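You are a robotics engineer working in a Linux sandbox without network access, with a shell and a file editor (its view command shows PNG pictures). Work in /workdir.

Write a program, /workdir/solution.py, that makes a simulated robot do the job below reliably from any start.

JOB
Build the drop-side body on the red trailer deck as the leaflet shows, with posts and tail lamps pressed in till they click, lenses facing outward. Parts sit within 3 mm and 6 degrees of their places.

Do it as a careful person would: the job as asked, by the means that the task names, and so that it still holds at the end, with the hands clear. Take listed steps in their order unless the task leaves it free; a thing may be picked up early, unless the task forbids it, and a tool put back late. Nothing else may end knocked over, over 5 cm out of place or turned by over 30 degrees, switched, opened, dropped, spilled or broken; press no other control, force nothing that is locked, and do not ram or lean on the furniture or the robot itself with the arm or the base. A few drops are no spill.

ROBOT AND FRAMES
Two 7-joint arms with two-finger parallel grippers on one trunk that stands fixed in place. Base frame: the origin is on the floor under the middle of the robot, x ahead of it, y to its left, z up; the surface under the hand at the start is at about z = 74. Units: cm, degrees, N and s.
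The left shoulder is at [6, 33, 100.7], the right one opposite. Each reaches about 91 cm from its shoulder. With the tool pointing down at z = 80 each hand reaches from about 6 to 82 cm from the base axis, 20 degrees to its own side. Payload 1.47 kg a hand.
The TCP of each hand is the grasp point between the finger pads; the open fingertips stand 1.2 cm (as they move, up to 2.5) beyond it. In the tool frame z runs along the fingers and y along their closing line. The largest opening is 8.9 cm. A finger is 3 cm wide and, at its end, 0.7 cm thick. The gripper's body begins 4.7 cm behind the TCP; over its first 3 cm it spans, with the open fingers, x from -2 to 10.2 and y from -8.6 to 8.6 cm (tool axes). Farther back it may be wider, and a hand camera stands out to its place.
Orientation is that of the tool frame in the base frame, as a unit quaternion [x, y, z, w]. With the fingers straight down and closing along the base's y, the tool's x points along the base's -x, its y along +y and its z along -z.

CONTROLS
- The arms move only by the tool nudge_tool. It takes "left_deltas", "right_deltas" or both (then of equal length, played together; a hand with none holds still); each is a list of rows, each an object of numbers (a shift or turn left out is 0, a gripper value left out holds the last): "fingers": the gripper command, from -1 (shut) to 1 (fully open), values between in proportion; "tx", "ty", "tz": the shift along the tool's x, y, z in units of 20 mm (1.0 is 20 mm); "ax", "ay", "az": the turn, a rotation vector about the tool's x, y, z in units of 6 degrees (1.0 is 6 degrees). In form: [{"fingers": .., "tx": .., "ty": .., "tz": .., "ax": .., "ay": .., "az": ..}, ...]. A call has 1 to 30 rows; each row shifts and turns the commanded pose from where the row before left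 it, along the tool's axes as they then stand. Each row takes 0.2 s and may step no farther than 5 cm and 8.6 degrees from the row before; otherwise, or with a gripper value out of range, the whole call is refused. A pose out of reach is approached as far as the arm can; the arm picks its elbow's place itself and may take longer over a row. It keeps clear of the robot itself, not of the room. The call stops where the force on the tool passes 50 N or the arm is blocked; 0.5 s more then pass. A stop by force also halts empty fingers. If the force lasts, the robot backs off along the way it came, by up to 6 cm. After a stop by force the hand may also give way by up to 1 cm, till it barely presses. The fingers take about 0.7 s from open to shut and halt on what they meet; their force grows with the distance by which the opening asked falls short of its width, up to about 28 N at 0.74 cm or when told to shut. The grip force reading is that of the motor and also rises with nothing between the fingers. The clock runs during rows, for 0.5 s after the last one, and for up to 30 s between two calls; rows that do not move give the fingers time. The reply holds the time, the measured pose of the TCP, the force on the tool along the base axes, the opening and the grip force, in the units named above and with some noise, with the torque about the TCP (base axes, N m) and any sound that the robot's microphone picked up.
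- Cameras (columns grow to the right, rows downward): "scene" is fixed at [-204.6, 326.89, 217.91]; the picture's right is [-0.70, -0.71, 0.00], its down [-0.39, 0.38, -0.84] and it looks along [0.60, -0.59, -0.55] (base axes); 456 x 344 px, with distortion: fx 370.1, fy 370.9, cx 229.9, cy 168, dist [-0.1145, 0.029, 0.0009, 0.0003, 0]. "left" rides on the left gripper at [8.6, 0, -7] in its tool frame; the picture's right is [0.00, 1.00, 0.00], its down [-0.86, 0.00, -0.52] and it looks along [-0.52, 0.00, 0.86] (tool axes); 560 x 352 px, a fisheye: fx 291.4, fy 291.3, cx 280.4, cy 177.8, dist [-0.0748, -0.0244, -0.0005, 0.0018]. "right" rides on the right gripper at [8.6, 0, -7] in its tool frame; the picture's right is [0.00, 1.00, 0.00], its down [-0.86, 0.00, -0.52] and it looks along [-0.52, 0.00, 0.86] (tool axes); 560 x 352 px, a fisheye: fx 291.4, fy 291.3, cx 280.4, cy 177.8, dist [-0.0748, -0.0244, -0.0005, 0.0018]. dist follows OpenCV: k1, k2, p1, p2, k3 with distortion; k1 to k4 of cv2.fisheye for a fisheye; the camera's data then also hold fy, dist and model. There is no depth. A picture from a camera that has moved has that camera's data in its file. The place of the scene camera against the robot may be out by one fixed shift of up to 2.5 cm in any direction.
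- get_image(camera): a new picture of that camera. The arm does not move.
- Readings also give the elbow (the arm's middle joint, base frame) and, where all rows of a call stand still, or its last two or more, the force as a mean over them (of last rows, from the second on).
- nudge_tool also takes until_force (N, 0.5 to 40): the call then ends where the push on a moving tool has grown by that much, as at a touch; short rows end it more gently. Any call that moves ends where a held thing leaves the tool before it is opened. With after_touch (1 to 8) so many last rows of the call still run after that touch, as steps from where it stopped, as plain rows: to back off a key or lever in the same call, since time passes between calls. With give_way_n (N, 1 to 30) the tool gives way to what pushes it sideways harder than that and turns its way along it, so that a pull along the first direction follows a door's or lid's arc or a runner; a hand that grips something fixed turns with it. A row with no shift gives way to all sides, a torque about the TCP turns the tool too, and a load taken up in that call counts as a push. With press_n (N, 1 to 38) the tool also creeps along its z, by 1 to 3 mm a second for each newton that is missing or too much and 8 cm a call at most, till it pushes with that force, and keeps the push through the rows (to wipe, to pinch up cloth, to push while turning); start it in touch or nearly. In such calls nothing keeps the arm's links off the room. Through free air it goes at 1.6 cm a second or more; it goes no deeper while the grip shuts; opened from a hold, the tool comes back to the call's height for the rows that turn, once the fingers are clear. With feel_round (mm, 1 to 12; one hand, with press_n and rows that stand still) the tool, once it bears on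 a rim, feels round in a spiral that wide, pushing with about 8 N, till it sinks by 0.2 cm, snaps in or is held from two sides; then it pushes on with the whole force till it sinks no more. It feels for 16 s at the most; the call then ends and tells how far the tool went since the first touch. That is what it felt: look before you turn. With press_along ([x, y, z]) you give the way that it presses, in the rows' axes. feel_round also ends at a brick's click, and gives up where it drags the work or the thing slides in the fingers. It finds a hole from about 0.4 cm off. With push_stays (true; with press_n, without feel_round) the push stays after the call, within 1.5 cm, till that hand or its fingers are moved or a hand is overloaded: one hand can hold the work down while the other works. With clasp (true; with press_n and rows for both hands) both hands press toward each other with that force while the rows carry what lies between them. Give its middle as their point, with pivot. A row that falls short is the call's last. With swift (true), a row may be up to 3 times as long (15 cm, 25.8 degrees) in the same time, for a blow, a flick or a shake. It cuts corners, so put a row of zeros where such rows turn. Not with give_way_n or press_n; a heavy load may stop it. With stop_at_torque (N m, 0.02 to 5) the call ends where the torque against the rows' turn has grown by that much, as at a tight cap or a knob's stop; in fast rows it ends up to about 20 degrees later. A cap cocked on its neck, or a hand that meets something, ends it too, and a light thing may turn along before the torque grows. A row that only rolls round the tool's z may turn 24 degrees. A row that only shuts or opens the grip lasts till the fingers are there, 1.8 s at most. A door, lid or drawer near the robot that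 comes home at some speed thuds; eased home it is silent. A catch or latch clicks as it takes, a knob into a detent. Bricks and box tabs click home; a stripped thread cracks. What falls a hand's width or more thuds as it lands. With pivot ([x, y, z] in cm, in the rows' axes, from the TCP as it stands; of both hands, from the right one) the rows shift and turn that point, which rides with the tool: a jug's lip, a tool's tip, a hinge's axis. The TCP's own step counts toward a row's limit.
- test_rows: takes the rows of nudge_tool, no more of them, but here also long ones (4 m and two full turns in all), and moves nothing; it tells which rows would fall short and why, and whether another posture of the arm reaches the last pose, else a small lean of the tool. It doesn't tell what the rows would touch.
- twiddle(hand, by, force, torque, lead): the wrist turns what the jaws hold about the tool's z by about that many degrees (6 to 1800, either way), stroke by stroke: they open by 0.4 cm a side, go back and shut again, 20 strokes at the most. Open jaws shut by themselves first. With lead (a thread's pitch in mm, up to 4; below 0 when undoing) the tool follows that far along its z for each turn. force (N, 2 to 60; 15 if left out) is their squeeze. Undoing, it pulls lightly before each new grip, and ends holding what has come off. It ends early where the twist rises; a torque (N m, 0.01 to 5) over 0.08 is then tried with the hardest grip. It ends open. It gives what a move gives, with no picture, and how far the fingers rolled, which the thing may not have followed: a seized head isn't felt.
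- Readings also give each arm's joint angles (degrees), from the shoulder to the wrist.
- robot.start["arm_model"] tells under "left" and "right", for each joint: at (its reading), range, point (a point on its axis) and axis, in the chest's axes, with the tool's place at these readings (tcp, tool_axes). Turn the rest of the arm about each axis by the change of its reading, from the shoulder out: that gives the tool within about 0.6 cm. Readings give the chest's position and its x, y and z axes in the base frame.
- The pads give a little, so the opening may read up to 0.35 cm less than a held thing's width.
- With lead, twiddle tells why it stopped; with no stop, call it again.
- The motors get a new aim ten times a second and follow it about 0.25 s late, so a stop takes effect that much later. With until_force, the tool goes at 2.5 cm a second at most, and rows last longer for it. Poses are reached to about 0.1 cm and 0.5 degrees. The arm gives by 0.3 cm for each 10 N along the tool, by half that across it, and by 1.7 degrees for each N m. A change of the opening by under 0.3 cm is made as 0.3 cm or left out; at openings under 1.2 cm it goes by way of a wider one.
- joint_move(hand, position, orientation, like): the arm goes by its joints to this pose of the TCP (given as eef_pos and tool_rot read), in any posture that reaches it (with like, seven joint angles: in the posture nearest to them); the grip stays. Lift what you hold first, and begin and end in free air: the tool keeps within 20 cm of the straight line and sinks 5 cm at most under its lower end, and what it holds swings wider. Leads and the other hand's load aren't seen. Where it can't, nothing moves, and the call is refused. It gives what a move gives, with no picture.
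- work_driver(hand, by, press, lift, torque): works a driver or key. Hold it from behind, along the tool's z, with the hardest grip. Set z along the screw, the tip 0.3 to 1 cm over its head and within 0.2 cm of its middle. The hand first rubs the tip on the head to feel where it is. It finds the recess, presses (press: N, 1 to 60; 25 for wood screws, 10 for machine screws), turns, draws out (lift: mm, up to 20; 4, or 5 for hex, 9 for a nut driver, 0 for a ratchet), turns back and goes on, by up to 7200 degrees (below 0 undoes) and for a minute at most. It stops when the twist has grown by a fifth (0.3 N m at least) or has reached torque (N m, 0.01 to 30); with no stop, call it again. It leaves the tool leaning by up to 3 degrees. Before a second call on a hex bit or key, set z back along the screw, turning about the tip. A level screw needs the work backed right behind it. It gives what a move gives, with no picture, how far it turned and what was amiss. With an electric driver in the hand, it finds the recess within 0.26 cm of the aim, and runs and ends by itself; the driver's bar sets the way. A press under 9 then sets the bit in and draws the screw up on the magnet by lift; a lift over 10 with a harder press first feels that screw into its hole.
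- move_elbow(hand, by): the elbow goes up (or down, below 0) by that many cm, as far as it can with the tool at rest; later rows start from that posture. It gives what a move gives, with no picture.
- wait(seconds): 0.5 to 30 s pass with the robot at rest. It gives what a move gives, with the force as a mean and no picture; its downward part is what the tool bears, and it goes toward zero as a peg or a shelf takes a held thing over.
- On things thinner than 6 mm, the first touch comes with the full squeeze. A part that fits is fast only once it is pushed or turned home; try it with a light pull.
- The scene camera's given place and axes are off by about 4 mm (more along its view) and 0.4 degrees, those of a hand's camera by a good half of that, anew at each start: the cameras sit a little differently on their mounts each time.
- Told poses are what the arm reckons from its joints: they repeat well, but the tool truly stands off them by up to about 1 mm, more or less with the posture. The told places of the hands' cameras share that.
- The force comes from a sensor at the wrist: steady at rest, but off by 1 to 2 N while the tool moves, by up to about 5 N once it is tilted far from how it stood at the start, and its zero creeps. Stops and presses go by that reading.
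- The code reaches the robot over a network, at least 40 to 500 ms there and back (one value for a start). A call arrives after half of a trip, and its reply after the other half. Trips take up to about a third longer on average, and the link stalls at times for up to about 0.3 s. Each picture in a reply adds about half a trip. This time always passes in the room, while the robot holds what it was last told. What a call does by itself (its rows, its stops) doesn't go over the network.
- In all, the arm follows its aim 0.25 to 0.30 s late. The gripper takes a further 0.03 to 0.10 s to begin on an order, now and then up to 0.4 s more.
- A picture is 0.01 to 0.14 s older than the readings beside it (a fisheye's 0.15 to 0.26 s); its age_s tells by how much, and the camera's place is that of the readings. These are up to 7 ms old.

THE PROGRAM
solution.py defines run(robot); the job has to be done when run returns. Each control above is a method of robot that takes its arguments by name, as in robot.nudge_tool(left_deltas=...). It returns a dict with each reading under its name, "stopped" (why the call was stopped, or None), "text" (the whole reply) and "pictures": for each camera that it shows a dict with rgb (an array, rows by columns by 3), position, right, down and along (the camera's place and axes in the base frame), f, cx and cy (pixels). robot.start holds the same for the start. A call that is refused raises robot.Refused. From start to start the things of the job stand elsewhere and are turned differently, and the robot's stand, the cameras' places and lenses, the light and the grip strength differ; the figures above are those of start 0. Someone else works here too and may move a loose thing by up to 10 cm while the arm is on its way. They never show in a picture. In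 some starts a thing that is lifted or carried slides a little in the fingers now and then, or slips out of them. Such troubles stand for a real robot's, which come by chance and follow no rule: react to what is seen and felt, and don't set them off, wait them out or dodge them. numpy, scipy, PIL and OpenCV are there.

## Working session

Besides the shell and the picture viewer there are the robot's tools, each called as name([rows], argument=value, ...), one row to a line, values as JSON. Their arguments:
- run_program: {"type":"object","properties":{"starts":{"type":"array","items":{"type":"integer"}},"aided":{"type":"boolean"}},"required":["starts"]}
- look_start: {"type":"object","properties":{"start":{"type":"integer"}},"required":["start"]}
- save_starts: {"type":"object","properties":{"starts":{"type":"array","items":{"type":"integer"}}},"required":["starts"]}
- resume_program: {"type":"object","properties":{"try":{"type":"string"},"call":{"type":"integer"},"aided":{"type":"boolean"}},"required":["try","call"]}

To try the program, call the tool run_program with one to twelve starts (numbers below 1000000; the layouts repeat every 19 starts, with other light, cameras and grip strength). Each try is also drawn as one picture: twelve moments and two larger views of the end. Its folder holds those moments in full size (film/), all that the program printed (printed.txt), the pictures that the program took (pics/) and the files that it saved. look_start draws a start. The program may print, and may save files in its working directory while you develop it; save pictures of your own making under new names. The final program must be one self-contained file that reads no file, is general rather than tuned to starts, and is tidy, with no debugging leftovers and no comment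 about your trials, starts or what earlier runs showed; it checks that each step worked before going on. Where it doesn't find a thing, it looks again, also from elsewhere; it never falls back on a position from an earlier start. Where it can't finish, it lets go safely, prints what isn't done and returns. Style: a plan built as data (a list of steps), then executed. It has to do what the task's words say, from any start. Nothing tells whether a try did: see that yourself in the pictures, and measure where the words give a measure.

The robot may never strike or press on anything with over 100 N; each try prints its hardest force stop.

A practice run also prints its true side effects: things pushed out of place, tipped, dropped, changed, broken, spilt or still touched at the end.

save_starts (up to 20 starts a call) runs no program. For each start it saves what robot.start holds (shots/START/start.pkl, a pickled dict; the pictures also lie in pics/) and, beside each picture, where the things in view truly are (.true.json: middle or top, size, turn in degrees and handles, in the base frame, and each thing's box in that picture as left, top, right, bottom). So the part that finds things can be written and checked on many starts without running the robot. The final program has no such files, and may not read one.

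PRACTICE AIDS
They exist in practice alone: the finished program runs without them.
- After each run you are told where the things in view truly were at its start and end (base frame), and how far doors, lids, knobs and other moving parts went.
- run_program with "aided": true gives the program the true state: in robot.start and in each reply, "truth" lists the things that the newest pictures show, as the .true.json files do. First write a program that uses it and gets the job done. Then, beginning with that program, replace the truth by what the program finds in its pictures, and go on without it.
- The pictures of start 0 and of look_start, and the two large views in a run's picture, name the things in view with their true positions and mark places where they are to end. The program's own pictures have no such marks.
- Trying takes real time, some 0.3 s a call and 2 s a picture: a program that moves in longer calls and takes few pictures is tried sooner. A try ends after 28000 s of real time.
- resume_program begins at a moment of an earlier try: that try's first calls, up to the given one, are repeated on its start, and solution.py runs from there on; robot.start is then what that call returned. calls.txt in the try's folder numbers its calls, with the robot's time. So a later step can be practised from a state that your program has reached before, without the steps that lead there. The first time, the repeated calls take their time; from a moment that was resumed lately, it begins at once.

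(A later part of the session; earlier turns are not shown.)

```bash
cd /workdir; cat src/62_travel.py; cat src/65_scout.py
```

```text
# ---------------------------------------------------------------- getting about

TRUNK = Shape.of([block(ANY, (-20, 14), 24, (60, 150))], 4.0).body
LEEWAY = 0.5  # how far a travelling hand keeps off things if it can


def straight(A, B):
    """Poses along the straight way from A to B."""
    count = 1 + int(max(distance(A, B) / 1.5, angle_between(A, B) / 10))
    return [between(A, B, (i + 1) / count) for i in range(count)]


def stays_clear(body, room, poses, margin):
    """Whether a body that goes through these poses keeps this margin once it has gained it."""
    return not any(itertools.dropwhile(bool, (body.at(T).touches(room, margin) for T in poses)))


class Pilot:
    """Takes a hand from place to place without touching anything."""

    def __init__(self, bench):
        self.bench = bench

    def room_for(self, arm):
        other_hand = hand_body(round(arm.partner.opening, 1)).at(arm.partner.T)
        return Body.join([self.bench.room(without=[arm.load]), other_hand])

    @staticmethod
    def aloft(arm, T, height, pull):
        """The pose T, raised till all that the hand bears is at this height, and drawn in to within easy reach."""
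        T = moved(T, UP * max(0.0, height - arm.body.at(T).points[:, 2].min()))
        inward = np.array([44 - T[0, 3], 22 * arm.side - T[1, 3], 0])
        poses = [moved(T, unit(inward) * min(by, np.linalg.norm(inward))) for by in pull + np.arange(0, 40, 2)]
        joints, strain = arm.kinematics.solve(poses)
        best = int(np.argmin(np.maximum(strain, 15)))
        return poses[best], joints[best], np.isfinite(strain[best])

    def ways(self, arm, target):
        """Poses over the hand and over its target, with the posture there, between which it can swing freely."""
        room, body = self.room_for(arm), arm.body
        with_trunk = Body.join([room, TRUNK])
        detours = sorted(itertools.product((0, 12), (0, 8, 16, 28), (3, 8, 15)), key=sum)
        for margins, (back, pull, rise) in itertools.product(((LEEWAY, LEEWAY / 2, 0), (0,)), detours):
            ends = [self.aloft(arm, T @ shift(z=-back), self.bench.top() + rise, pull) for T in (arm.aim, target)]
            (first, here, _), (last, there, reached) = ends
            if abs(here - arm.joints).max() > 60:
                here = arm.joints
            swing = arm.kinematics.forward(np.linspace(here, there, 3 + int(abs(there - here).max() / 8)))[0]
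            legs = [arm.aim] + straight(arm.aim, first), [target] + straight(target, last)
            if (reached and not any(body.at(T).touches(with_trunk, 1.5) for T in swing[1:])
                    and all(stays_clear(body, room, leg, margin) for leg in legs for margin in margins)):
                yield first, last, there

    def travel(self, arm, target):
        """Brings the hand to the target, which lies in free air."""
        near = distance(arm.aim, target) < 12 and angle_between(arm.aim, target) < 20
        if not near or any(arm.body.at(T).touches(self.room_for(arm), LEEWAY) for T in straight(arm.aim, target)):
            for first, last, posture in self.ways(arm, target):
                if distance(arm.aim, first) > 0.5:
                    arm.slide(first, pace=2.5)
                if arm.swing(last, posture):
                    break
            else:
                raise Trouble("there is no clear way for the %s hand" % arm.hand)
        for _ in range(2):
            before = arm.aim
            there = distance(before, target) < 0.05 and angle_between(before, target) < 0.3
            if not there and not arm.slide(target, until_force=7):
                arm.slide(before, pace=2.0)
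                raise Trouble("the %s hand met something on its way" % arm.hand)

    def park(self, arm):
        if distance(arm.T, arm.berth) > 1:
            self.travel(arm, arm.berth)


# ---------------------------------------------------------------- looking

FROM_ABOVE = ((0, 31), (90, 25), (-90, 25), (-150, 10))  # bearings from the shoulder's side, and leans
ASLANT = ((0, 5), (80, 10))
RESTING = (0.5, 0.5, 0.03, 0.05, 0.05, 3.0)  # the freedoms of a thing on the table
SINKING = (0.06, 0.02, 0.25, 0.2, 1.5, 0.2)  # and those of a part between the fingers
SEATED = (0.15, 0.15, 0.1, 1.0, 1.0, 1.5)  # those of a fitted part
SLIDING = (0.45, 0.05, 0.45, 0.5, 4.0, 0.5)
SURE, LIKELY, FAINT = 0.3, 0.19, 0.04  # merits of a sighting
SHADED = 0.15  # how poorly a panel's flank may agree with its colour: in the shade it takes on the table's tint


def gaze(arm, point, span, bearing, lean):
    """The tool's pose from which its camera looks at the point from so far away."""
    tool = turn(z=bearing) @ turn(y=lean) @ DOWN
    camera = tool @ arm.mount
    return moved(tool, np.asarray(point) - span * camera[:3, 2] - camera[:3, 3])


def level(T, rests):
    """The pose nearest to T in which the thing lies exactly as in one of these rests."""
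    rest = min((rest for rest, _ in rests), key=lambda rest: np.linalg.norm(rest[2] - T[2]))
    return pose((T[0, 3], T[1, 3], rest[2, 3]), (turn(z=heading(T @ inverse(rest))) @ rest)[:3, :3])


def square(centre, half):
    """An area of the table around a point."""
    return centre[:2] + [(-half, -half), (half, half)]


class Scout:
    """Keeps the bench true to what the cameras show."""

    def __init__(self, bench, pilot):
        self.bench, self.pilot, self.clutter = bench, pilot, None

    def glance(self, arm, tool):
        """A view from this pose, in which the hand's load counts as part of the fingers."""
        if arm.partner.load is None:
            self.pilot.park(arm.partner)
        if arm.load is None and arm.opening < WIDE_OPEN - 0.5:
            if hand_body(WIDE_OPEN).at(arm.T).touches(self.pilot.room_for(arm), 1.0):
                self.pilot.travel(arm, tool)
            arm.set_fingers(WIDE_OPEN)
        self.pilot.travel(arm, tool)
        view = arm.look()
        if arm.load is not None:
            view.fingers = Solids.join([view.fingers, arm.load.kind.shape.solids.at(arm.load.T)])
        return view

    def look_around(self, arm, point, span, angles=FROM_ABOVE):
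        """Views of a point from several sides, each from as near as the hand can get."""
        inward = (arm.kinematics.shoulder - point) * (1, 1, 0)
        body, views = Body.join([arm.body, hand_body(WIDE_OPEN)]), []
        for bearing, lean in angles:
            bearing += np.degrees(np.arctan2(inward[1], inward[0]))
            retreats = sorted(itertools.product(range(0, 31, 3), (0, 6, 12), (0, 5, 10, 16)), key=sum)
            tools = [gaze(arm, point + pull * unit(inward) + (0, aside, 0), span + back, bearing, lean)
                     for pull, aside, back in retreats]
            room = self.bench.room(without=[arm.load])
            free = (tool for tool, strain in zip(tools, arm.kinematics.solve(tools)[1])
                    if strain < 15 and not body.at(tool).touches(room, 4.0))
            with suppress(Trouble):
                views += [self.glance(arm, tool) for tool in itertools.islice(free, 1)]
        return views

    def side_view(self, arm, part):
        """A view down on a long part and across it, which shows both of its ends."""
        inward = arm.kinematics.shoulder - part.centre
        bearing = (heading(part.T) - np.degrees(np.arctan2(inward[1], inward[0]))) % 180 - 90
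        for lean in (31, 10):
            for view in self.look_around(arm, part.centre, 25, [(bearing, lean)]):
                return view
        raise Trouble("there is no view of the %s" % part.kind.name)

    def flank_view(self, arm, part):
        """A slanting view of either flank of a long part."""
        options = sorted(itertools.product((0, 5, 11), (0, -20, 20, -40, 40), (-20, -5, -35), (90, -90)),
                         key=lambda option: option[0] + abs(option[1]) / 5 + abs(option[2] + 20) / 5)
        tools = [gaze(arm, part.centre, 25 + back, heading(part.T) + side + askew, lean)
                 for back, askew, lean, side in options]
        room, body = self.pilot.room_for(arm), hand_body(WIDE_OPEN)
        free = (tool for tool, strain in zip(tools, arm.kinematics.solve(tools)[1])
                if strain < 15 and not body.at(tool).touches(room, 3.0))
        for tool in itertools.islice(free, 4):
            with suppress(Trouble):
                return self.glance(arm, tool)
        raise Trouble("there is no view of the %s" % part.kind.name)

    def checking_view(self, arm, part):
        """A view of a part that the hand has just let go of.  The pole's ends and a panel's foot show from the side."""
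        with suppress(Trouble):
            if part.kind is POLE:
                return self.side_view(arm, part)
            if part.kind.is_panel:
                return self.flank_view(arm, part)
        return arm.look()

    def overview(self, span=44):
        """Views that cover the whole work area."""
        views = []
        for arm in self.bench.arms:
            for x, y, lean in ((66, 36, 22), (58, 8, 31)):
                with suppress(Trouble):
                    views.append(self.glance(arm, gaze(arm, (x, y * arm.side, TABLE_Z), span, 180, lean)))
        return views

    def locate(self, sightings, shape, views, area, sure, likely):
        """The best sighting's pose, or None.  Unless it is sure, it gets closer looks, which join the views."""
        doubted = []
        for fit in sightings(views, area) if views else []:
            centre = carry(fit.T, shape.centre)
            if fit.merit > sure:
                return fit.T
            if fit.merit > FAINT and len(doubted) < 3 and all(np.linalg.norm(centre - place) > 5 for place in doubted):
                doubted.append(centre)
                views += self.look_around(self.scout_for(centre), centre, 23, ASLANT)
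                closer = sightings(best_views(views, centre, 4), square(centre, 8 + 1.5 * shape.radius))
                again = verify(shape, fit.T, SEATED, views, self.bench.scenery(), (5, 3, 2))
                fit = max([again.doubted(0.8)] + closer, key=lambda fit: fit.merit)
                if fit.merit > likely:
                    return fit.T
        return None

    def discover(self, kind, views):
        """Adds a thing of this kind to the bench; the list of views grows if it takes more looks."""
        def sightings(views, area):
            return search(ColourMap(views, self.bench.solids(), area), shape, rests, kind.colours)

        shape = Shape.group([(kind.shape, np.eye(4))] + [(part.shape, T) for part, T in kind.load])
        for rests, span in ((kind.lying(TABLE_Z)[:1], 38), (kind.lying(TABLE_Z), 50), (kind.lying(TABLE_Z), None)):
            T = self.locate(sightings, shape, views, WORK_AREA, SURE, LIKELY)
            if T is not None:
                return self.bench.add(kind, level(T, rests))
            views += self.overview(span) if span else []
        raise Impasse("the %s is nowhere to be seen" % kind.name)

    def survey(self, pictures):
        """Finds the deck, calibrates the cameras on it, and then finds everything else."""
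        bench = self.bench
        views = [View(arm.hand, pictures[arm.hand], arm.T, arm.mount, arm.balance) for arm in bench.arms]
        views += self.overview()
        deck = bench.deck = self.discover(DECK, views)
        close = [view for arm in bench.arms[::-1] for view in self.look_around(arm, deck.T[:3, 3], 29)]
        others = Solids.join([TABLE, DECK.shape.solids.subset(slice(3)).at(deck.T)])
        freedom = (0.3, 0.3, 0.03, 0.1, 0.1, 0.5)
        right_way_round = max((deck.T @ side for side in BOTH_SIDES),
                              key=lambda T: verify(LEDGES, T, freedom, views + close, others, (5, 3, 2)).support)
        T, mounts = calibrate(right_way_round, close)
        deck.put(T, None)
        for viewer in views + bench.arms:
            viewer.mount = mounts.get(viewer.hand, viewer.mount)
        views += close
        for kind in (COMB, POST_BLOCK, BOW_RACK, POLE_REST):
            self.discover(kind, views)
        bench.add(LEAFLET, find_leaflet(views, bench.solids()).T)
        bench.right_end = table_end(views, bench.solids())
        bench.clutter = Clutter(views, bench.solids(), bench.right_end).pieces()
        for kind in (TOOLBOX, LAMP, LAMP, EXTINGUISHER, LAMP_BLOCK):
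            self.discover(kind, views)
        self.clutter = Clutter(views, bench.solids(), bench.right_end)
        bench.clutter = self.clutter.pieces()

    def scout_for(self, point):
        """The arm that is to look at a point: the one that is busy anyway, else the nearer one."""
        return min(self.bench.arms, key=lambda arm: (arm.load is None, np.linalg.norm(arm.kinematics.shoulder - point)))

    def find_again(self, thing):
        """Searches for a thing that has been moved or dropped: first nearby, then all over the table."""
        def sightings(views, area):
            colour_map = ColourMap(views, known, area)
            return search(colour_map, shape, rests, kind.colours, tumbled=kind.entry > 0, socket=socket)

        bench, kind, shape = self.bench, thing.kind, self.bench.shape_of(thing)
        known = bench.scenery(without=bench.family(thing) + bench.loads)
        centre = np.r_[thing.centre[:2], TABLE_Z + 2]
        views = self.look_around(self.scout_for(centre), centre, 32, FROM_ABOVE[:3])
        socket = thing.socket and thing.socket[0].T @ thing.socket[1]
        if thing.socket:
            fit = verify(shape, socket, (0.3, 0.3, 0.3, 2, 2, 3), views, known, (5, 3, 2))
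            taken = any(other.kind is kind and distance(other.T, fit.T) < 1 for other in bench.others([thing]))
            if not taken and fit.merit > LIKELY and fit.good(0.45 if kind is POLE else 0.6):
                return thing.put(fit.T, thing.socket[0])
        rests = [rest for height in (bench.floors(centre) if kind.entry else [TABLE_Z]) for rest in kind.lying(height)]
        nearby = square(centre, 16 + shape.radius)
        for area, span, likely in ((nearby, 44, SURE), (WORK_AREA, 36, SURE), (WORK_AREA, None, LIKELY)):
            T = self.locate(sightings, shape, views, area, np.inf if kind.entry else SURE, likely)
            if T is not None:
                if distance(T, thing.T) < 0.5:
                    thing.clarity *= 0.7
                flat = level(T, rests)
                leans = kind.entry and shape.offset(flat, T) > 0.3
                return self.note_place(thing, T if leans else flat, views)
            views += self.overview(span) if span else []
        raise Impasse("the %s is nowhere to be seen" % kind.name)

    def note_place(self, thing, T, views):
        """Puts a thing where it was found, and learns what room it has.  A standing panel is seen from the side."""
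        if thing.kind.marks:
            T = max((T, T @ UPSIDE_DOWN), key=lambda T: T[:3, 2] @ thing.T[:3, 2])
        thing.put(T, None)
        for view in views:
            self.clutter.carve(view, self.bench.solids())
        self.bench.clutter = self.clutter.pieces()
        views = best_views(views, thing.centre, 4)
        if thing.kind.marks and abs(T[2, 1]) < 0.7:
            with suppress(Trouble):
                views.append(self.flank_view(self.scout_for(thing.centre), thing))
        self.turn_upright(thing, views)

    def turn_upright(self, thing, views):
        """A loose panel's outline does not tell its top from its foot; its markings do."""
        if thing.kind.marks and uprightness(thing.kind, thing.T, [self.sight(view, thing) for view in views]) < -0.02:
            thing.put(thing.T @ UPSIDE_DOWN, thing.parent)

    def sight(self, view, thing):
        """A view with all that it shows besides this thing and what that bears."""
        partner = next(arm for arm in self.bench.arms if arm.hand != view.hand)
        return view, Solids.join([self.bench.solids(without=self.bench.family(thing)), view.fingers, partner.solids])

    def refit(self, view, thing, freedom, pivot, reaches=(6, 3, 2), offset=np.eye(4)):
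        """The fit, in one view, of a thing with all that it bears."""
        shape, sight = self.bench.shape_of(thing), self.sight(view, thing)
        fit = fit_shape(shape, thing.T @ pivot @ offset @ inverse(pivot), freedom, [sight], reaches, pivot)
        if thing.kind is POLE:  # only its caps tell where it lies lengthwise, and its gleaming outline is faint
            for _ in range(2):
                along = cap_offset(fit.T, *sight)
                if abs(along) > 0.45:
                    fit = fit_shape(shape, fit.T @ shift(along), freedom, [sight], reaches, pivot)
            fit.support *= 1.35
        return fit

    def is_there(self, view, part, fit, support, tint=0.5):
        """Whether the view shows both the edges and the colours of a part where a fit has it."""
        tint = SHADED if part.kind.is_panel else tint
        return fit.good(support) and colour_agreement(part.kind.shape, fit.T, [self.sight(view, part)])[0] > tint

    def confirm(self, view, thing, point):
        """Corrects the pose of a thing on the table around a point of it.  If it is gone, calls the move off."""
        fit = self.refit(view, thing, RESTING, inverse(thing.T) @ pose(point), (12, 6, 3, 2))
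        if thing.kind.entry and thing.kind is not POLE:
            known = Solids.join([self.bench.solids(without=[thing]), view.fingers])
            rest = shift(*-thing.T[:2, 3]) @ thing.T
            colour_map = ColourMap([view], known, square(point, 5))
            rivals = search(colour_map, thing.kind.shape, [(rest, 360)], thing.kind.colours, 4)
            rivals = [rival for rival in rivals if rival.support > fit.support + 0.03 and rival.good()]
            fit = max([fit] + rivals, key=lambda fit: fit.support)
        if not fit.good(thing.clarity):
            thing.lose()
            raise Trouble("the %s was not where it had been" % thing.kind.name)
        before = thing.T
        thing.put(thing.kind.twin_near(fit.T, before), thing.parent)
        self.turn_upright(thing, [view])
        if thing.kind.shape.offset(thing.T, before) > 1.0:
            raise Trouble("the %s lies otherwise than it seemed" % thing.kind.name)

    def confirm_part(self, view, part):
        """The same for a part wherever it is: loose, in a holder, on the deck or in the other hand."""
        if part.parent is None:
            return self.confirm(view, part, part.centre)
        if isinstance(part.parent, Thing):
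            self.confirm(view, part.parent, part.centre)
        elif not self.refit(view, part, (0.3, 0.15, 0.05, 0.5, 0.5, 2), pose(part.kind.shape.centre)).good(0.5):
            self.refit_load(view, part.parent)
        freedom = (0.02 if part.kind is POLE else 0.3, 0.15, 0.05, 0.5, 0.5, 2)
        fit = self.refit(view, part, freedom, pose(part.kind.shape.centre))
        if fit.good(0.4):
            part.put(fit.T, part.parent)
        elif isinstance(part.parent, Thing):
            part.lose()
            raise Trouble("the %s was not in its place" % part.kind.name)

    def refit_load(self, view, arm, in_doubt=False):
        """Corrects the pose of a part that has sunk or swung between the fingers; True if it may have moved."""
        def sunk_fits(drops, swings):
            return [self.refit(view, part, SINKING, pinch @ turn(y=slope), offset=shift(z=drop) @ turn(y=swing))
                    for slope in slopes for drop in drops for swing in swings]

        def slip_of(fit):
            return six_of(inverse(part.T @ pinch) @ fit.T @ pinch)

        def worth(fit):
            return fit.support - 0.3 * np.linalg.norm(slip_of(fit)[:3]) - 0.008 * abs(slip_of(fit)[4])

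        part, pinch = arm.load, arm.load.kind.pinch(arm.grip)
        slopes = {max(-20, round(np.degrees(np.arctan2(-T[2, 0], -T[2, 2])), -1)) for T in (arm.T, arm.took_at)}
        fits = [fit for fit in sunk_fits((0, 0.35, 0.7, 1.1), [0]) if fit.good(0.4)]
        if not part.kind.is_long and (in_doubt or not any(fit.good(0.62) for fit in fits)):
            swung = sunk_fits((0, 0.7), (-27, -21, -15, -10, -5, 5, 10, 15, 21, 27))
            fits += [fit for fit in swung if self.is_there(view, part, fit, 0.5 if in_doubt else 0.7)]
        if not fits:
            return True
        slip = slip_of(max(fits, key=worth))
        slid = np.linalg.norm(slip[:3]) > 0.25 or abs(slip[4]) > 2.5
        part.put(part.T @ pinch @ twist(slip if slid else 0.3 * slip) @ inverse(pinch), arm)
        return slid or not any(fit.good(0.5) for fit in fits)

    def confirm_load(self, view, arm, in_doubt=False):
        """Checks how a part sits in the hand.  A long one is seen only edge on: in doubt, the other hand looks."""
        if (self.refit_load(view, arm, in_doubt) or in_doubt) and arm.load.kind.is_long:
            self.confirm_from_side(arm)

    def confirm_from_side(self, arm):
        """Corrects the pose of a held part by a view of the other hand, which the deck ties to this one's."""
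        part, deck = arm.load, self.bench.deck
        with suppress(Trouble):
            view = self.flank_view(arm.partner, part)
            seen = self.refit(view, deck, (0.3, 0.3, 0.2, 0.2, 0.2, 1), inverse(deck.T) @ pose(part.centre))
            if seen.good(0.45, 60):
                view.tool = deck.T @ inverse(seen.T) @ view.tool
            fit = self.refit(view, part, SLIDING, arm.grip.tool, (12, 8, 5, 3, 2))
            if not fit.good(0.6):
                swings = np.arange(-35, 36, 55 / part.kind.shape.radius)
                swung = [self.refit(view, part, SLIDING, arm.grip.tool, (9, 5, 3, 2), shift(x, 0, z) @ turn(y=swing))
                         for x in (-1, 0, 1) for z in (-2.4, -1.6, -0.8, 0, 0.8) for swing in swings]
                better = [other for other in swung if self.is_there(view, part, other, fit.support + 0.05)]
                fit = max([fit] + better, key=lambda fit: fit.support)
            if self.is_there(view, part, fit, 0.45):
                part.put(fit.T, arm)
        self.pilot.park(arm.partner)
        if part.lost:
            raise Trouble("the %s slipped out of the fingers" % part.kind.name)

    def misfit(self, view, part):
        """How far a part is off the pose that it should have, in cm and degrees.  Corrects that pose."""
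        self.confirm(view, part.parent or part, part.centre)
        should, pivot = part.T, pose(part.kind.shape.centre)
        if part.kind is POLE:
            fit = self.refit(view, part, (0.8, 0.3, 0.1, 1.5, 1.5, 2), pivot, (10, 6, 3, 2))
        else:
            fit = self.refit(view, part, (0.1, 0.25, 0.2, 1.5, 1.5, 2), pivot)
        if not self.is_there(view, part, fit, 0.45):
            part.lose()
            raise Trouble("the %s is not in its place" % part.kind.name)
        part.put(fit.T, part.parent)
        off = (inverse(should @ pivot) @ fit.T @ pivot)[:3, 3]
        return np.linalg.norm(off * (1, 0.3, 0.3) if part.kind is POLE else off), angle_between(fit.T, should)

    def sightings_on_seat(self, part, views):
        """Fits of a part on its seat, view by view: first in the given views, then in new ones, which join them."""
        def closer_views():
            for angles in FROM_ABOVE:
                for view in self.look_around(self.scout_for(part.centre), part.centre, 27, [angles]):
                    self.confirm(view, self.bench.deck, part.centre)
                    views.append(view)
                    yield view

        for view in itertools.chain(best_views(views, part.centre, 3), closer_views()):
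            yield view, self.refit(view, part, SEATED, pose(part.kind.shape.centre), (4, 3, 2))

    def inspect(self):
        """Looks the trailer over.  A part that is not clicked in counts as lost if no view shows it on its seat."""
        views = []
        for part in [thing for thing in self.bench.things if thing.seat is not None and not thing.kind.clicks]:
            in_sight = False
            for view, fit in self.sightings_on_seat(part, views):
                in_sight |= fit.good(0.0)
                if self.is_there(view, part, fit, 0.5, 0.25):
                    break
            else:
                if in_sight:
                    print("The %s has come loose." % part.kind.name)
                    part.lose()
```

```bash
cd /workdir; cat src/60_routes.py; cat dev/lib2.py; cat dev/y79.py
```

```text
# ---------------------------------------------------------------- the way of a part to its seat

PASS_COST, REST_COST, DRAG_COST, FAILURE_COST = 20.0, 25.0, 5.0, 15.0
HARD, DEAREST = 25.0, 200.0  # the costs of a hard route and of one that is not tried
MIDDLE = np.array([46.0, 0.0])  # of the area that both hands reach well
EASY_REACH = 66.0  # from a shoulder, for a hand that points down
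COMB_SHIFTS = sorted((np.array([x, y, 0.0]) for x in range(0, -13, -2) for y in range(-12, 13, 2) if x or y),
                     key=np.linalg.norm)


@dataclass(eq=False)
class Move:
    """One act of one arm: "take", "offer", "rest", "drag", "sweep" or "seat", with the part at the given pose."""
    act: str
    arm: Arm
    grip: Grip
    place: np.ndarray
    seat: np.ndarray = None


def hover(tool):
    """The pose from which a hand looks before it goes in."""
    return shift(-2, 0, 3) @ tool @ shift(z=-5)


def threshold(tool):
    """The pose from which a hand goes straight in."""
    return tool @ shift(z=-3)


def strains(arm, tools, lift=3.0):
    """How hard it is for the arm to come to each of these poses and to rise from it."""
    tools = np.array(tools).reshape(-1, 4, 4)
    from_berth = [np.linalg.norm((tools @ shift(z=z) - arm.partner.berth)[:, :2, 3], axis=1) for z in (0, -WRIST)]
    costs, usable = np.full(len(tools), np.inf), (tools[:, 2, 2] < 0.1) & (np.minimum(*from_berth) > 18)
    tools = tools[usable]
    stages = np.stack([tools, hover(tools), shift(z=lift) @ tools])
    camera_low = np.maximum(0, -tools[:, 2, 0])
    costs[usable] = arm.kinematics.solve(stages)[1].reshape(3, -1).max(axis=0) + 6 * camera_low
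    return costs


def has_room(grip, place, room):
    """Whether a hand can come to this grip on a part at this place."""
    tool = place @ grip.tool
    hand = hand_body(grip.opening)
    return not any(body.touches(room) for body in (grip.body.at(place), hand.at(threshold(tool)), hand.at(hover(tool))))


class Router:
    """Searches for the cheapest moves that bring a part to one of the seats.

    A part goes there in one hand if it can; else it is passed to the other hand or laid down and taken anew.
    """

    def __init__(self, bench, part, seats, shunned=()):
        self.bench, self.part, self.seats, self.shunned = bench, part, seats, shunned
        self.grips, self.room = part.kind.grips, bench.room(without=[part])
        self.verdicts = {}

    def route(self):
        """The cost and the moves; no moves if there is no way."""
        queue, order, reached = [], itertools.count(), set()

        def extend(route, cost, options):
            for extra, moves in options:
                if cost + extra < DEAREST:
                    heapq.heappush(queue, (cost + extra, next(order), route, moves))

        arm = self.part.parent
        if isinstance(arm, Arm):
            extend([], 0.0, self.onward(arm, arm.grip, FAILURE_COST * len(self.shunned)))
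        else:
            extend([], 0.0, self.takes(self.part.T))
        while queue:
            cost, _, route, moves = heapq.heappop(queue)
            first, last = moves[0], moves[-1]
            state = (last.arm, last.grip.hold) if last.act == "take" else id(last.place)
            if state in reached or not self.is_free(last):
                continue
            if first.place is None:
                extend(route, cost, self.meetings(*moves))
            elif last.act == "seat":
                return cost, route + moves
            else:
                reached.add(state)
                options = self.onward(last.arm, last.grip) if last.act == "take" else self.takes(last.place)
                extend(route + moves, cost, options)
        return np.inf, []

    def is_free(self, move):
        if move not in self.verdicts:
            self.verdicts[move] = has_room(move.grip, move.place, self.room)
        return self.verdicts[move]

    def toll(self, grip):
        """What a grip costs for having failed before."""
        return FAILURE_COST * self.shunned.count(grip)

    def takes(self, place):
        """The ways to take the part from this place, with their costs."""
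        return [(strain + grip.cost + self.toll(grip), [Move("take", arm, grip, place)]) for arm in self.bench.arms
                for grip, strain in zip(self.grips, strains(arm, [place @ grip.tool for grip in self.grips]))]

    @cached_property
    def seatings(self):
        """For each arm and hold: the ways to seat the part, with their costs."""
        seatings = defaultdict(list)
        for arm, seat in itertools.product(self.bench.arms, self.seats):
            place = self.bench.deck.T @ seat
            tools = place @ np.array([grip.tool for grip in self.grips])
            lean = np.degrees(np.arccos(np.clip(-tools[:, 2, 2], -1, 1)))
            for grip, cost in zip(self.grips, strains(arm, tools, self.part.kind.entry + 2) + (lean / 12) ** 2):
                if cost < DEAREST:
                    seatings[arm, grip.hold].append((cost + self.toll(grip), Move("seat", arm, grip, place, seat)))
        return seatings

    def best_seating(self, arm, grip):
        """The cheapest way to seat the part from this grip: a list of one or none."""
        options = sorted(self.seatings[arm, grip.hold], key=lambda option: option[0])
        return list(itertools.islice((option for option in options if self.is_free(option[1])), 1))

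    def onward(self, arm, grip, doubt=0.0):
        """What can follow once this arm holds the part by this grip.  Doubt makes passing it on dearer."""
        options = [(cost, [move]) for cost, move in self.best_seating(arm, grip)]
        for other in self.grips:
            if np.linalg.norm(carry(grip.tool - other.tool, (0, 0, -WRIST))) > 22:  # the wrists keep apart
                passing = [Move("offer", arm, grip, None), Move("take", arm.partner, other, None)]
                options += [(PASS_COST + doubt + cost + other.cost, passing + [move])
                            for cost, move in self.best_seating(arm.partner, other)]
        return options + self.rests(arm, grip, self.rest_places)

    def rests(self, arm, grip, places):
        """The ways to lay the part down at these places, with their costs."""
        moves = [Move("rest", arm, twin, place) for twin in self.grips if twin.hold == grip.hold for place in places]
        costs = REST_COST + strains(arm, [move.place @ move.grip.tool for move in moves])
        return [(cost, [move]) for move, cost in zip(moves, costs) if cost < DEAREST]

    def meetings(self, offer, take, seating):
        """These moves at the best place where both hands can hold the part, with the cost: a list of one or none."""
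        if not (has_room_beside(offer.grip, take.grip) and has_room_beside(take.grip, offer.grip)):
            return []
        wrists = {move.arm.hand: carry(move.grip.tool, (0, 0, -WRIST)) for move in (offer, take)}
        left, right = wrists["left"], wrists["right"]
        middle, across = (offer.grip.tool[:3, 3] + take.grip.tool[:3, 3]) / 2, unit(left - right)
        ahead = unit(np.cross(across, (left + right) / 2 - middle + offer.grip.tool[:3, 0]))
        upright = inverse(pose(middle, np.c_[ahead, across, np.cross(ahead, across)]))
        places = np.array([shift(x, 0, z) @ turn(y=-roll) @ upright
                           for x in (42, 50, 58) for z in (86, 92, 98, 104) for roll in (0, 25, 50)])
        costs = sum(strains(move.arm, places @ move.grip.tool) for move in (offer, take)) / 2
        costs += 0.2 * (places[:, 2, 3] - 86)
        both = Body.join([self.part.kind.shape.body] + [offer.grip.body, take.grip.body])
        for i in np.argsort(costs):
            if costs[i] < DEAREST and not both.at(places[i]).touches(self.room, 3.0):
                return [(costs[i], [replace(offer, place=places[i]), replace(take, place=places[i]), seating])]
        return []

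    @cached_property
    def free_spots(self):
        """Spots of the table or of the deck's planks that have room for the part."""
        spots = [np.array([x, y, TABLE_Z]) for x in range(36, 67, 5) for y in range(-30, 31, 5)]
        spots += [carry(self.bench.deck.T, (x, 0, 0)) for x in (-8, 0, 8)]
        ring = np.array([(r * np.cos(a), r * np.sin(a), z) for r in np.arange(0, self.part.kind.shape.radius + 3.5)
                         for a in spaced(np.pi, 0.25) for z in (0.5, 3.0)])
        spots.sort(key=lambda spot: np.linalg.norm(spot[:2] - MIDDLE))
        return list(itertools.islice((spot for spot in spots if not self.room.solids.meet(spot + ring, 0.3)), 2))

    @cached_property
    def rest_places(self):
        """Poses in which the part could be laid down."""
        return [shift(*spot[:2]) @ turn(z=yaw) @ rest for spot in self.free_spots
                for rest, period in self.part.kind.lying(spot[2] + 0.04) for yaw in range(0, period, 30)]


def has_room_beside(grip, other):
    """Whether a hand can come to one grip of a part while the other hand has the other grip."""
    hand = hand_body(grip.opening)
    stages = (grip.body, hand.at(threshold(grip.tool)), hand.at(grip.tool @ shift(z=-7)))
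    return not any(body.touches(other.body) for body in stages)


def drag_corner(by):
    """A holder is pulled aside first and then nearer, and pushed back the other way round."""
    return by * ((1, 0, 0) if by[0] > 0 else (0, 1, 0))


def drags(bench, holder, shifts, leaning=()):
    """For each of these shifts by which a hand can drag the holder, from under the leaning parts: the move."""
    around, nearby = bench.room(without=[*bench.family(holder), *leaning]), bench.room(without=[holder])
    body, grips = bench.shape_of(holder).body, holder.kind.grips
    takes = [(strain + grip.cost, Move("drag", arm, grip, holder.T)) for arm in bench.arms
             for grip, strain in zip(grips, strains(arm, [holder.T @ grip.tool for grip in grips])) if strain < DEAREST]
    takes = [move for _, move in sorted(takes, key=lambda option: option[0]) if has_room(move.grip, move.place, nearby)]
    for by in shifts:
        corner = drag_corner(by)
        way = (by, (by + corner) / 2, corner, corner / 2)
        if not any(body.at(moved(holder.T, stage + 0.7 * UP)).touches(around, 0.4) for stage in way):
            ends = (replace(take, place=moved(take.place, by)) for take in takes)
            yield from itertools.islice((move for move in ends if has_room(move.grip, move.place, around)
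                                         and strains(move.arm, move.place @ move.grip.tool)[0] < DEAREST), 1)


def plan_clearing(bench, part):
    """A drag of the comb away from a loose part that it hems in."""
    comb, points = bench.comb, carry(part.T, part.kind.shape.body.points)
    solids = bench.shape_of(comb).solids.at(comb.T)

    def gap(by):
        return min(solids.gaps(points - by).min(), 9.0)

    now = gap(0)
    shifts = [by for by in COMB_SHIFTS if now < 3 and gap(by) > now + 3 and gap(drag_corner(by) / 2) > now - 0.1]
    shifts.sort(key=lambda by: 0.2 * np.linalg.norm(by) - gap(by))
    return list(itertools.islice(drags(bench, comb, shifts, [part]), 1))


def open_ground(bench, part, room):
    """The shifts that take a loose part away from what hems it in and into easy reach, best first."""
    points = carry(part.T, part.kind.shape.body.points) + 0.4 * UP
    solids = room.solids.subset(room.solids.gaps(part.centre[None])[:, 0] < part.kind.shape.radius + 16)
    tightest, worths = min(0.0, solids.gaps(points).min()) - 0.1, []
    for length, bearing in itertools.product((3, 5, 8), range(0, 360, 15)):
        by = carry(turn(z=bearing), (length, 0, 0))
        if not any(solids.meet(points + share * by, tightest) for share in (0.15, 0.3, 0.5, 0.75, 1)):
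            centre = part.centre + by + 0.4 * UP
            floor = centre[2] - solids.cast(centre, -UP[None])[0][0]
            higher = solids.subset(solids.bounds()[1][:, 2] > floor + 0.5)
            landed = points + by + (floor - points[:, 2].min()) * UP
            clearance = min(higher.gaps(landed + rise * UP).min(initial=6.0) for rise in (0, 2, 4))
            remote = max(0.0, np.linalg.norm(centre[:2] - MIDDLE) - 15)
            reach = min(np.linalg.norm((centre - arm.kinematics.shoulder)[:2]) for arm in bench.arms)
            stretch = max(0.0, reach - EASY_REACH)
            worths.append((clearance - 0.2 * length - 0.2 * remote - 0.7 * stretch, by))
    return [by for _, by in sorted(worths, key=lambda option: -option[0])]


def pokes(part):
    """Ways to set the shut fingers on top of a part: pairs of the point touched and the grip."""
    shape, tips = part.kind.shape, [(x, y, fingertip(0)) for x in (-HALF_FINGER, HALF_FINGER) for y in (-0.7, 0.7)]
    tops = carry(part.T, shape.face_points)[shape.face_normals @ part.T[2, :3] > 0.4]
    tops = tops[np.argsort(-tops[:, 2])]
    cells = np.rint((tops - part.centre)[:, :2] / (0.3 + shape.radius / 5))
    tops = tops[np.unique(cells, axis=0, return_index=True)[1]]
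    heart = carry(part.T, np.average(shape.face_points, axis=0, weights=shape.face_areas))
    leans = [(0, 0), (0, -25), (0, 25), (0, -45), (0, 45), (-22, 0), (22, 0)]
    for yaw, lean in itertools.product(range(0, 360, 30), leans):
        tool = turn(z=yaw) @ turn(*lean) @ DOWN
        corners = carry(tool, tips)
        lowest = corners[corners[:, 2] < corners[:, 2].min() + 0.05].mean(axis=0)
        for top in tops:
            cost = (np.hypot(*lean) / 18) ** 2 + 5 * np.linalg.norm((top - heart)[:2])
            yield top, Grip(inverse(part.T) @ moved(tool, top + 0.2 * UP - lowest), 0.0, cost, play=0.0)


def plan_sweep(bench, part):
    """A move that pulls a part for which there is no grip into the open, with the shut fingers pressed on it."""
    solids, room = part.kind.shape.solids.at(part.T), bench.room(without=[part])
    tops, grips = zip(*pokes(part))
    options = [(strain + grip.cost, top, Move("sweep", arm, grip, part.T)) for arm in bench.arms
               for top, grip, strain in zip(tops, grips, strains(arm, [part.T @ grip.tool for grip in grips]))]
    options = sorted((option for option in options if option[0] < DEAREST), key=lambda option: option[0])
    options = list(itertools.islice((option for option in options if has_room(option[2].grip, part.T, room)), 80))
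    for by in open_ground(bench, part, room)[:12]:
        def risk(option):
            """Its cost, raised if the fingers would leave the part by sliding a little."""
            return option[0] + 40 * max(0.0, solids.gaps((option[1] + unit(by) - 0.2 * UP)[None]).min())

        end = moved(part.T, by)
        for _, _, move in sorted(options, key=risk)[:12]:
            if (all(has_room(move.grip, between(part.T, end, share), room) for share in (0.5, 1))
                    and strains(move.arm, end @ move.grip.tool)[0] < DEAREST):
                return [replace(move, place=end)]
    return []


def plan_set_down(bench, arm):
    """A move that rids the hand of its load on a free spot: in one of the part's rests, or else just as it hangs."""
    part, router = arm.load, Router(bench, arm.load, [])
    foot = np.r_[part.centre[:2], carry(part.T, part.kind.shape.face_points)[:, 2].min()]
    hanging = [pose(spot) @ turn(z=yaw) @ pose(-foot) @ part.T
               for spot in router.free_spots for yaw in range(0, 360, 30)]
    for places in (router.rest_places, hanging):
        for _, moves in sorted(router.rests(arm, arm.grip, places), key=lambda option: option[0]):
            if router.is_free(moves[0]):
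                return moves
    return []


def plan_moves(bench, part, seats, shunned=()):
    """The next moves for a part: its route to a seat or, where that is hard, a drag of the comb that eases it."""
    cost, moves = Router(bench, part, seats, shunned).route()
    comb = bench.comb
    hard_in_comb = part.parent is comb and cost > HARD
    if hard_in_comb or not (moves or isinstance(part.parent, Arm)):
        home = comb.T
        for drag in drags(bench, comb, COMB_SHIFTS):
            toll = DRAG_COST + 4 * distance(home, drag.place)
            if cost - toll < (HARD / 3 if hard_in_comb else DEAREST):
                break
            comb.put(drag.place, None)
            eased = Router(bench, part, seats, shunned).route()[0] + toll
            comb.put(home, None)
            cost, moves = min((cost, moves), (eased, [drag]), key=lambda option: option[0])
    return moves
import glob,pickle,sys,time,json
sys.path.insert(0,'/workdir/dev')
import und
from und import load,save,grid
for _f in sorted(glob.glob('/workdir/src/*.py')): exec(compile(open(_f).read(),_f,'exec'))
np.set_printoptions(precision=2,suppress=True,linewidth=190)
def ldv(f):
    v=View.__new__(View); d=load(f); d={k:x for k,x in d.items() if k not in('fingers','clear','likeness')}; v.__dict__.update(d); v.image=v.image.astype(np.float32); return v
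CAL=load('/workdir/dev/cal19b.pkl')
def views_of(s):
    d=glob.glob(f'/workdir/runs/01[12]_start{s}')[0]; vs=[ldv(f) for f in sorted(glob.glob(d+'/v_*.pkl'))]
    for v in vs: v.mount=CAL[s][1][v.hand]
    return vs
def tt(n,s):
    out=[]
    for c in('left','right','scene'):
        for t in json.load(open(f'/workdir/shots/{s}/pics/000_{c}.true.json'))['things']:
            if t['name']==n and not any(np.allclose(t['centre'],o['centre']) for o in out): out.append(t)
    return out
def show(v,box=None,s=2,g=.75,marks=None):
    im=(255*np.clip(v.image/255,0,1)**g).astype(np.uint8)
    im=cv2.resize(im,None,fx=s,fy=s,interpolation=cv2.INTER_CUBIC)
    for pts,c in marks or []:
        px,ins=v.pixels(pts)
        for p in px[ins]:
            x,y=np.rint((p+.5)*s-.5).astype(int); im[y:y+1+(s>=2),x:x+1+(s>=2)]=c
    if box is not None:
        if len(box)==3:
            c=v.pixels(np.array(box[0],float))[0]; x=int(np.clip(c[0]-box[1]/2,0,560-box[1])); y=int(np.clip(c[1]-box[2]/2,0,352-box[2])); box=(x,y,x+box[1],y+box[2])
        im=im[int(box[1]*s):int(box[1]*s)+int((box[3]-box[1])*s),int(box[0]*s):int(box[0]*s)+int((box[2]-box[0])*s)]
    im=np.ascontiguousarray(im[::-1,::-1]); cv2.putText(im,str(getattr(v,'name','')),(5,16),0,0.55,(255,255,0),1); return im
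def edge_marks(view,shape,T,others):
    e=expected_edges(view,shape,T,others)
    if not len(e.points): return []
    rays,trust=match_edges(view,e,T,2); err=edge_errors(view,e,T,rays)[0]; ok=(trust>.3)&(abs(err)<1.2); P=carry(T,e.points)
    return [(P[ok],(0,255,0)),(P[~ok],(255,0,255))]
def tile(ims,cols,out='/workdir/v/a.png'):
    h=max(i.shape[0] for i in ims); w=max(i.shape[1] for i in ims); M=np.zeros(((len(ims)+cols-1)//cols*h,cols*w,3),np.uint8)
    for k,i in enumerate(ims): M[k//cols*h:k//cols*h+i.shape[0],k%cols*w:k%cols*w+i.shape[1]]=i
    save(out,M)
def rect(view,F,ur,vr,ppc,gamma=1.0):
    a=np.arange(ur[0],ur[1],1/ppc); b=np.arange(vr[0],vr[1],1/ppc)
    P=F[:3,3]+a[None,:,None]*F[:3,0]+b[:,None,None]*F[:3,1]
    m=view.pixels(P)[0].astype(np.float32)
    im=cv2.remap(view.image,m,None,cv2.INTER_CUBIC); im=(255*np.clip(im/255,0,1)**gamma).astype(np.uint8)
    return grid(im,ur,vr,ppc)
def edge_table(shape,sights,minn=8):
    """sights: (view, T, others)"""
    rows={}
    for v,T,o in sights:
        e=expected_edges(v,shape,T,o)
        if not len(e.points): continue
        r,tr=match_edges(v,e,T,3); err,sl,_=edge_errors(v,e,T,r); sl=sl@T[:3,:3]
        for p,w,r,s,t in zip(e.points,e.ways,err,sl,tr):
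            if t<.3 or abs(r)>3: continue
            a=int(np.argmax(abs(w))); k=(a,)+tuple(np.round(np.delete(p,a),2)); rows.setdefault(k,[]).append(np.r_[np.delete(s,a),r])
    for k in sorted(rows):
        A=np.array(rows[k])
        if len(A)<minn: continue
        d=-np.linalg.solve(A[:,:2].T@A[:,:2]+np.eye(2)*50,A[:,:2].T@A[:,2]); print('xyz'[k[0]],np.array(k[1:]),len(A),'->',np.array(k[1:])+d)
def campose(pic): return camera_pose(pic)
def toolpose(st,h): return pose(st[h+'_eef_pos'],Rotation.from_quat(st[h+'_tool_rot']).as_matrix())
def V(n,h,run='005_start3'):
    st=load('/workdir/shots/3/start.pkl'); M=inverse(toolpose(st,h))@campose(st['pictures'][h]); pic=load(f'/workdir/runs/{run}/snap_{n}.pkl')['pic']
    v=View(h,pic,campose(pic)@inverse(M),load('/workdir/dev/cal3.pkl')[0][h],white_balance(st['pictures'][h]['rgb'])); v.name=n; return v
def oth(v,extra=[]): return Solids.join([TABLE,v.fingers]+extra)
def smooth_support(shape,T,v,o):
    e=expected_edges(v,shape,T,o)
    if not len(e.points): return 0,0
    r,tr=match_edges(v,e,T,3); err=edge_errors(v,e,T,r)[0]
    return float(e.weights@(np.minimum(1.5*tr,1)/(1+(err/.8)**2))),float(e.weights.sum())
def tune(make,par,groups,free,steps=(.08,.04,.02),fixed=()):
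    """groups: [ [T, views, extra] ]; coordinate descent over the sizes"""
    def cost(par,keep=False):
        S,off=make(**par); a=b=0
        for g in groups:
            sights=[(v,oth(v,g[2])) for v in g[1]]; T0=g[0]@off
            T=fit_shape(S,T0,free,sights,(3,2),level_pivot(S,T0)).T
            if keep: g.append(T) if len(g)==3 else g.__setitem__(3,T)
            for v,o in sights: x,y=smooth_support(S,T,v,o); a+=x; b+=y
        return a/b
    best=cost(par); print('start %.3f'%best)
    for st in steps:
        for k in par:
            if k in fixed: continue
            for d in(st,-st):
                moved_=False
                while True:
                    q=dict(par); q[k]=round(par[k]+d,3); c=cost(q)
                    if c>best+.001: best,par,moved_=c,q,True
                    else: break
                if moved_: break
        print('%.3f'%best,par)
    cost(par,True); return make(**par)[0]
KINDS={k.name:k for k in (DECK,COMB,POST_BLOCK,BOW_RACK,POLE_REST,LEAFLET,TOOLBOX,LAMP,EXTINGUISHER,LAMP_BLOCK,POST,BOW,POLE,SIDE_PANEL,TAILGATE,HEADBOARD)}
import re
def seats_of(run):
    """(kind, first view, rim heights, final height, check view)"""
    out=[]; cur=None
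    for l in open(run+'/log.txt'):
        if re.match(r'[A-Z]{3,} ',l):
            cur=None
            if l.startswith('SEAT'): cur=dict(kind=re.match(r'SEAT (.*?) (left|right)',l).group(1),views=[],fit=None,h=[],fin=None,lean=int(l.split('lean ')[1].split()[0])); out.append(cur)
        elif cur is not None:
            if 'FIND AGAIN' in l: cur=None
            elif ' look ' in l: cur['views'].append(int(l.split()[-1]))
            elif l.startswith('  fit') and cur['fit'] is None: cur['fit']=[float(x) for x in re.search(r'\[(.*?)\]',l).group(1).split()]
            elif 'inserted' in l and cur['fin'] is None: cur['fin']=float(l.split()[-1][:-1]); cur['ok']='True' in l
            elif 'misfit' in l: cur['check']=cur['views'][-1]
    return [c for c in out if c['views']]
def others_in(v,T): return Solids.join([TABLE,v.fingers]+[KINDS[m].shape.solids.at(t) for m,t,p in v.things if t is not T])
def snap(run,call,start=None):
    d=load(f'/workdir/runs/{run}/s_{call:04d}.pkl')
    class Rb: start=load(f"/workdir/shots/{int(run.split('start')[1])%19}/start.pkl")
    Rb.start.update({k:v for k,v in d['start'].items() if k!='pictures'})
    B=Builder(Rb); b=B.bench; b.clutter=d['clutter'][0 if 'right_end' in d else 1:]; b.right_end=d.get('right_end') or d['voxels']['edge']; b.things=[Thing(KINDS[n],l) for n,l,_,_ in d['things']]; b.deck=b.things[0]
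    for t,(_,_,p,seat) in zip(b.things,d['things']):
        t.parent=None if p is None else b.arms[HANDS.index(p)] if isinstance(p,str) else b.things[p]; t.seat=None if seat is None else PLAN[seat[0]].seats[seat[1]]
        if isinstance(p,str): t.parent.load=t
    for t,(lost,so) in zip(b.things,d['extra']): t.lost=lost; t.socket=so and (b.things[so[0]],so[1])
    for a,(m,aim,bal,g,tm) in zip(b.arms,d['arms']):
        a.mount,a.aim,a.T=m,aim,aim; a.joints=a.kinematics.solve(aim)[0][0]; a.grip=None if g is None else a.load.kind.grips[g]
        if a.grip: a.opening=a.grip.width
    return B
def desc(r):
    o=''
    for m in r:
        t=m.place@m.grip.tool; o+=f"{m.act[0]}{m.arm.hand[0].upper()}{np.degrees(np.arccos(np.clip(-t[2,2],-1,1))):.0f}"; st=strains(m.arm,t)[0]; o+=(f'({st:.0f})' if st>8 else '')+'-'
    return o[:-1]
from lib2 import *
run='044_start116'
B=snap(run,586); b=B.bench; part=[t for t in b.things if t.lost][0]; shape=part.kind.shape
known=b.scenery(without=[part]); centre=np.r_[part.centre[:2],76]
rests=[r for h in b.floors(centre) for r in part.kind.lying(h)]
for ids,area in (((119,120,121,128,129,130,131),WORK_AREA),((119,120,121),square(centre,16+shape.radius)),((119,121,122,123),square(centre,16+shape.radius))):
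    vs=[ldv(f"/workdir/runs/{run}/v_{i:03d}.pkl") for i in ids]
    cm=ColourMap(vs,known,area); so=part.socket[0].T@part.socket[1]
    fits=search(cm,shape,rests,part.kind.colours,tumbled=True,socket=so); print([('%.2f %.2f %.0f'%(f.merit,f.support,f.amount),carry(f.T,shape.centre),f.T[2,:3]) for f in fits[:5]])
part.put(fits[0].T,None); step=[s for s in PLAN if s.kind is part.kind][0]
ms=B.next_moves(step,[])[1]; print(desc(ms),[ (m.act,(m.place@m.grip.tool)[:3,3]) for m in ms])
```

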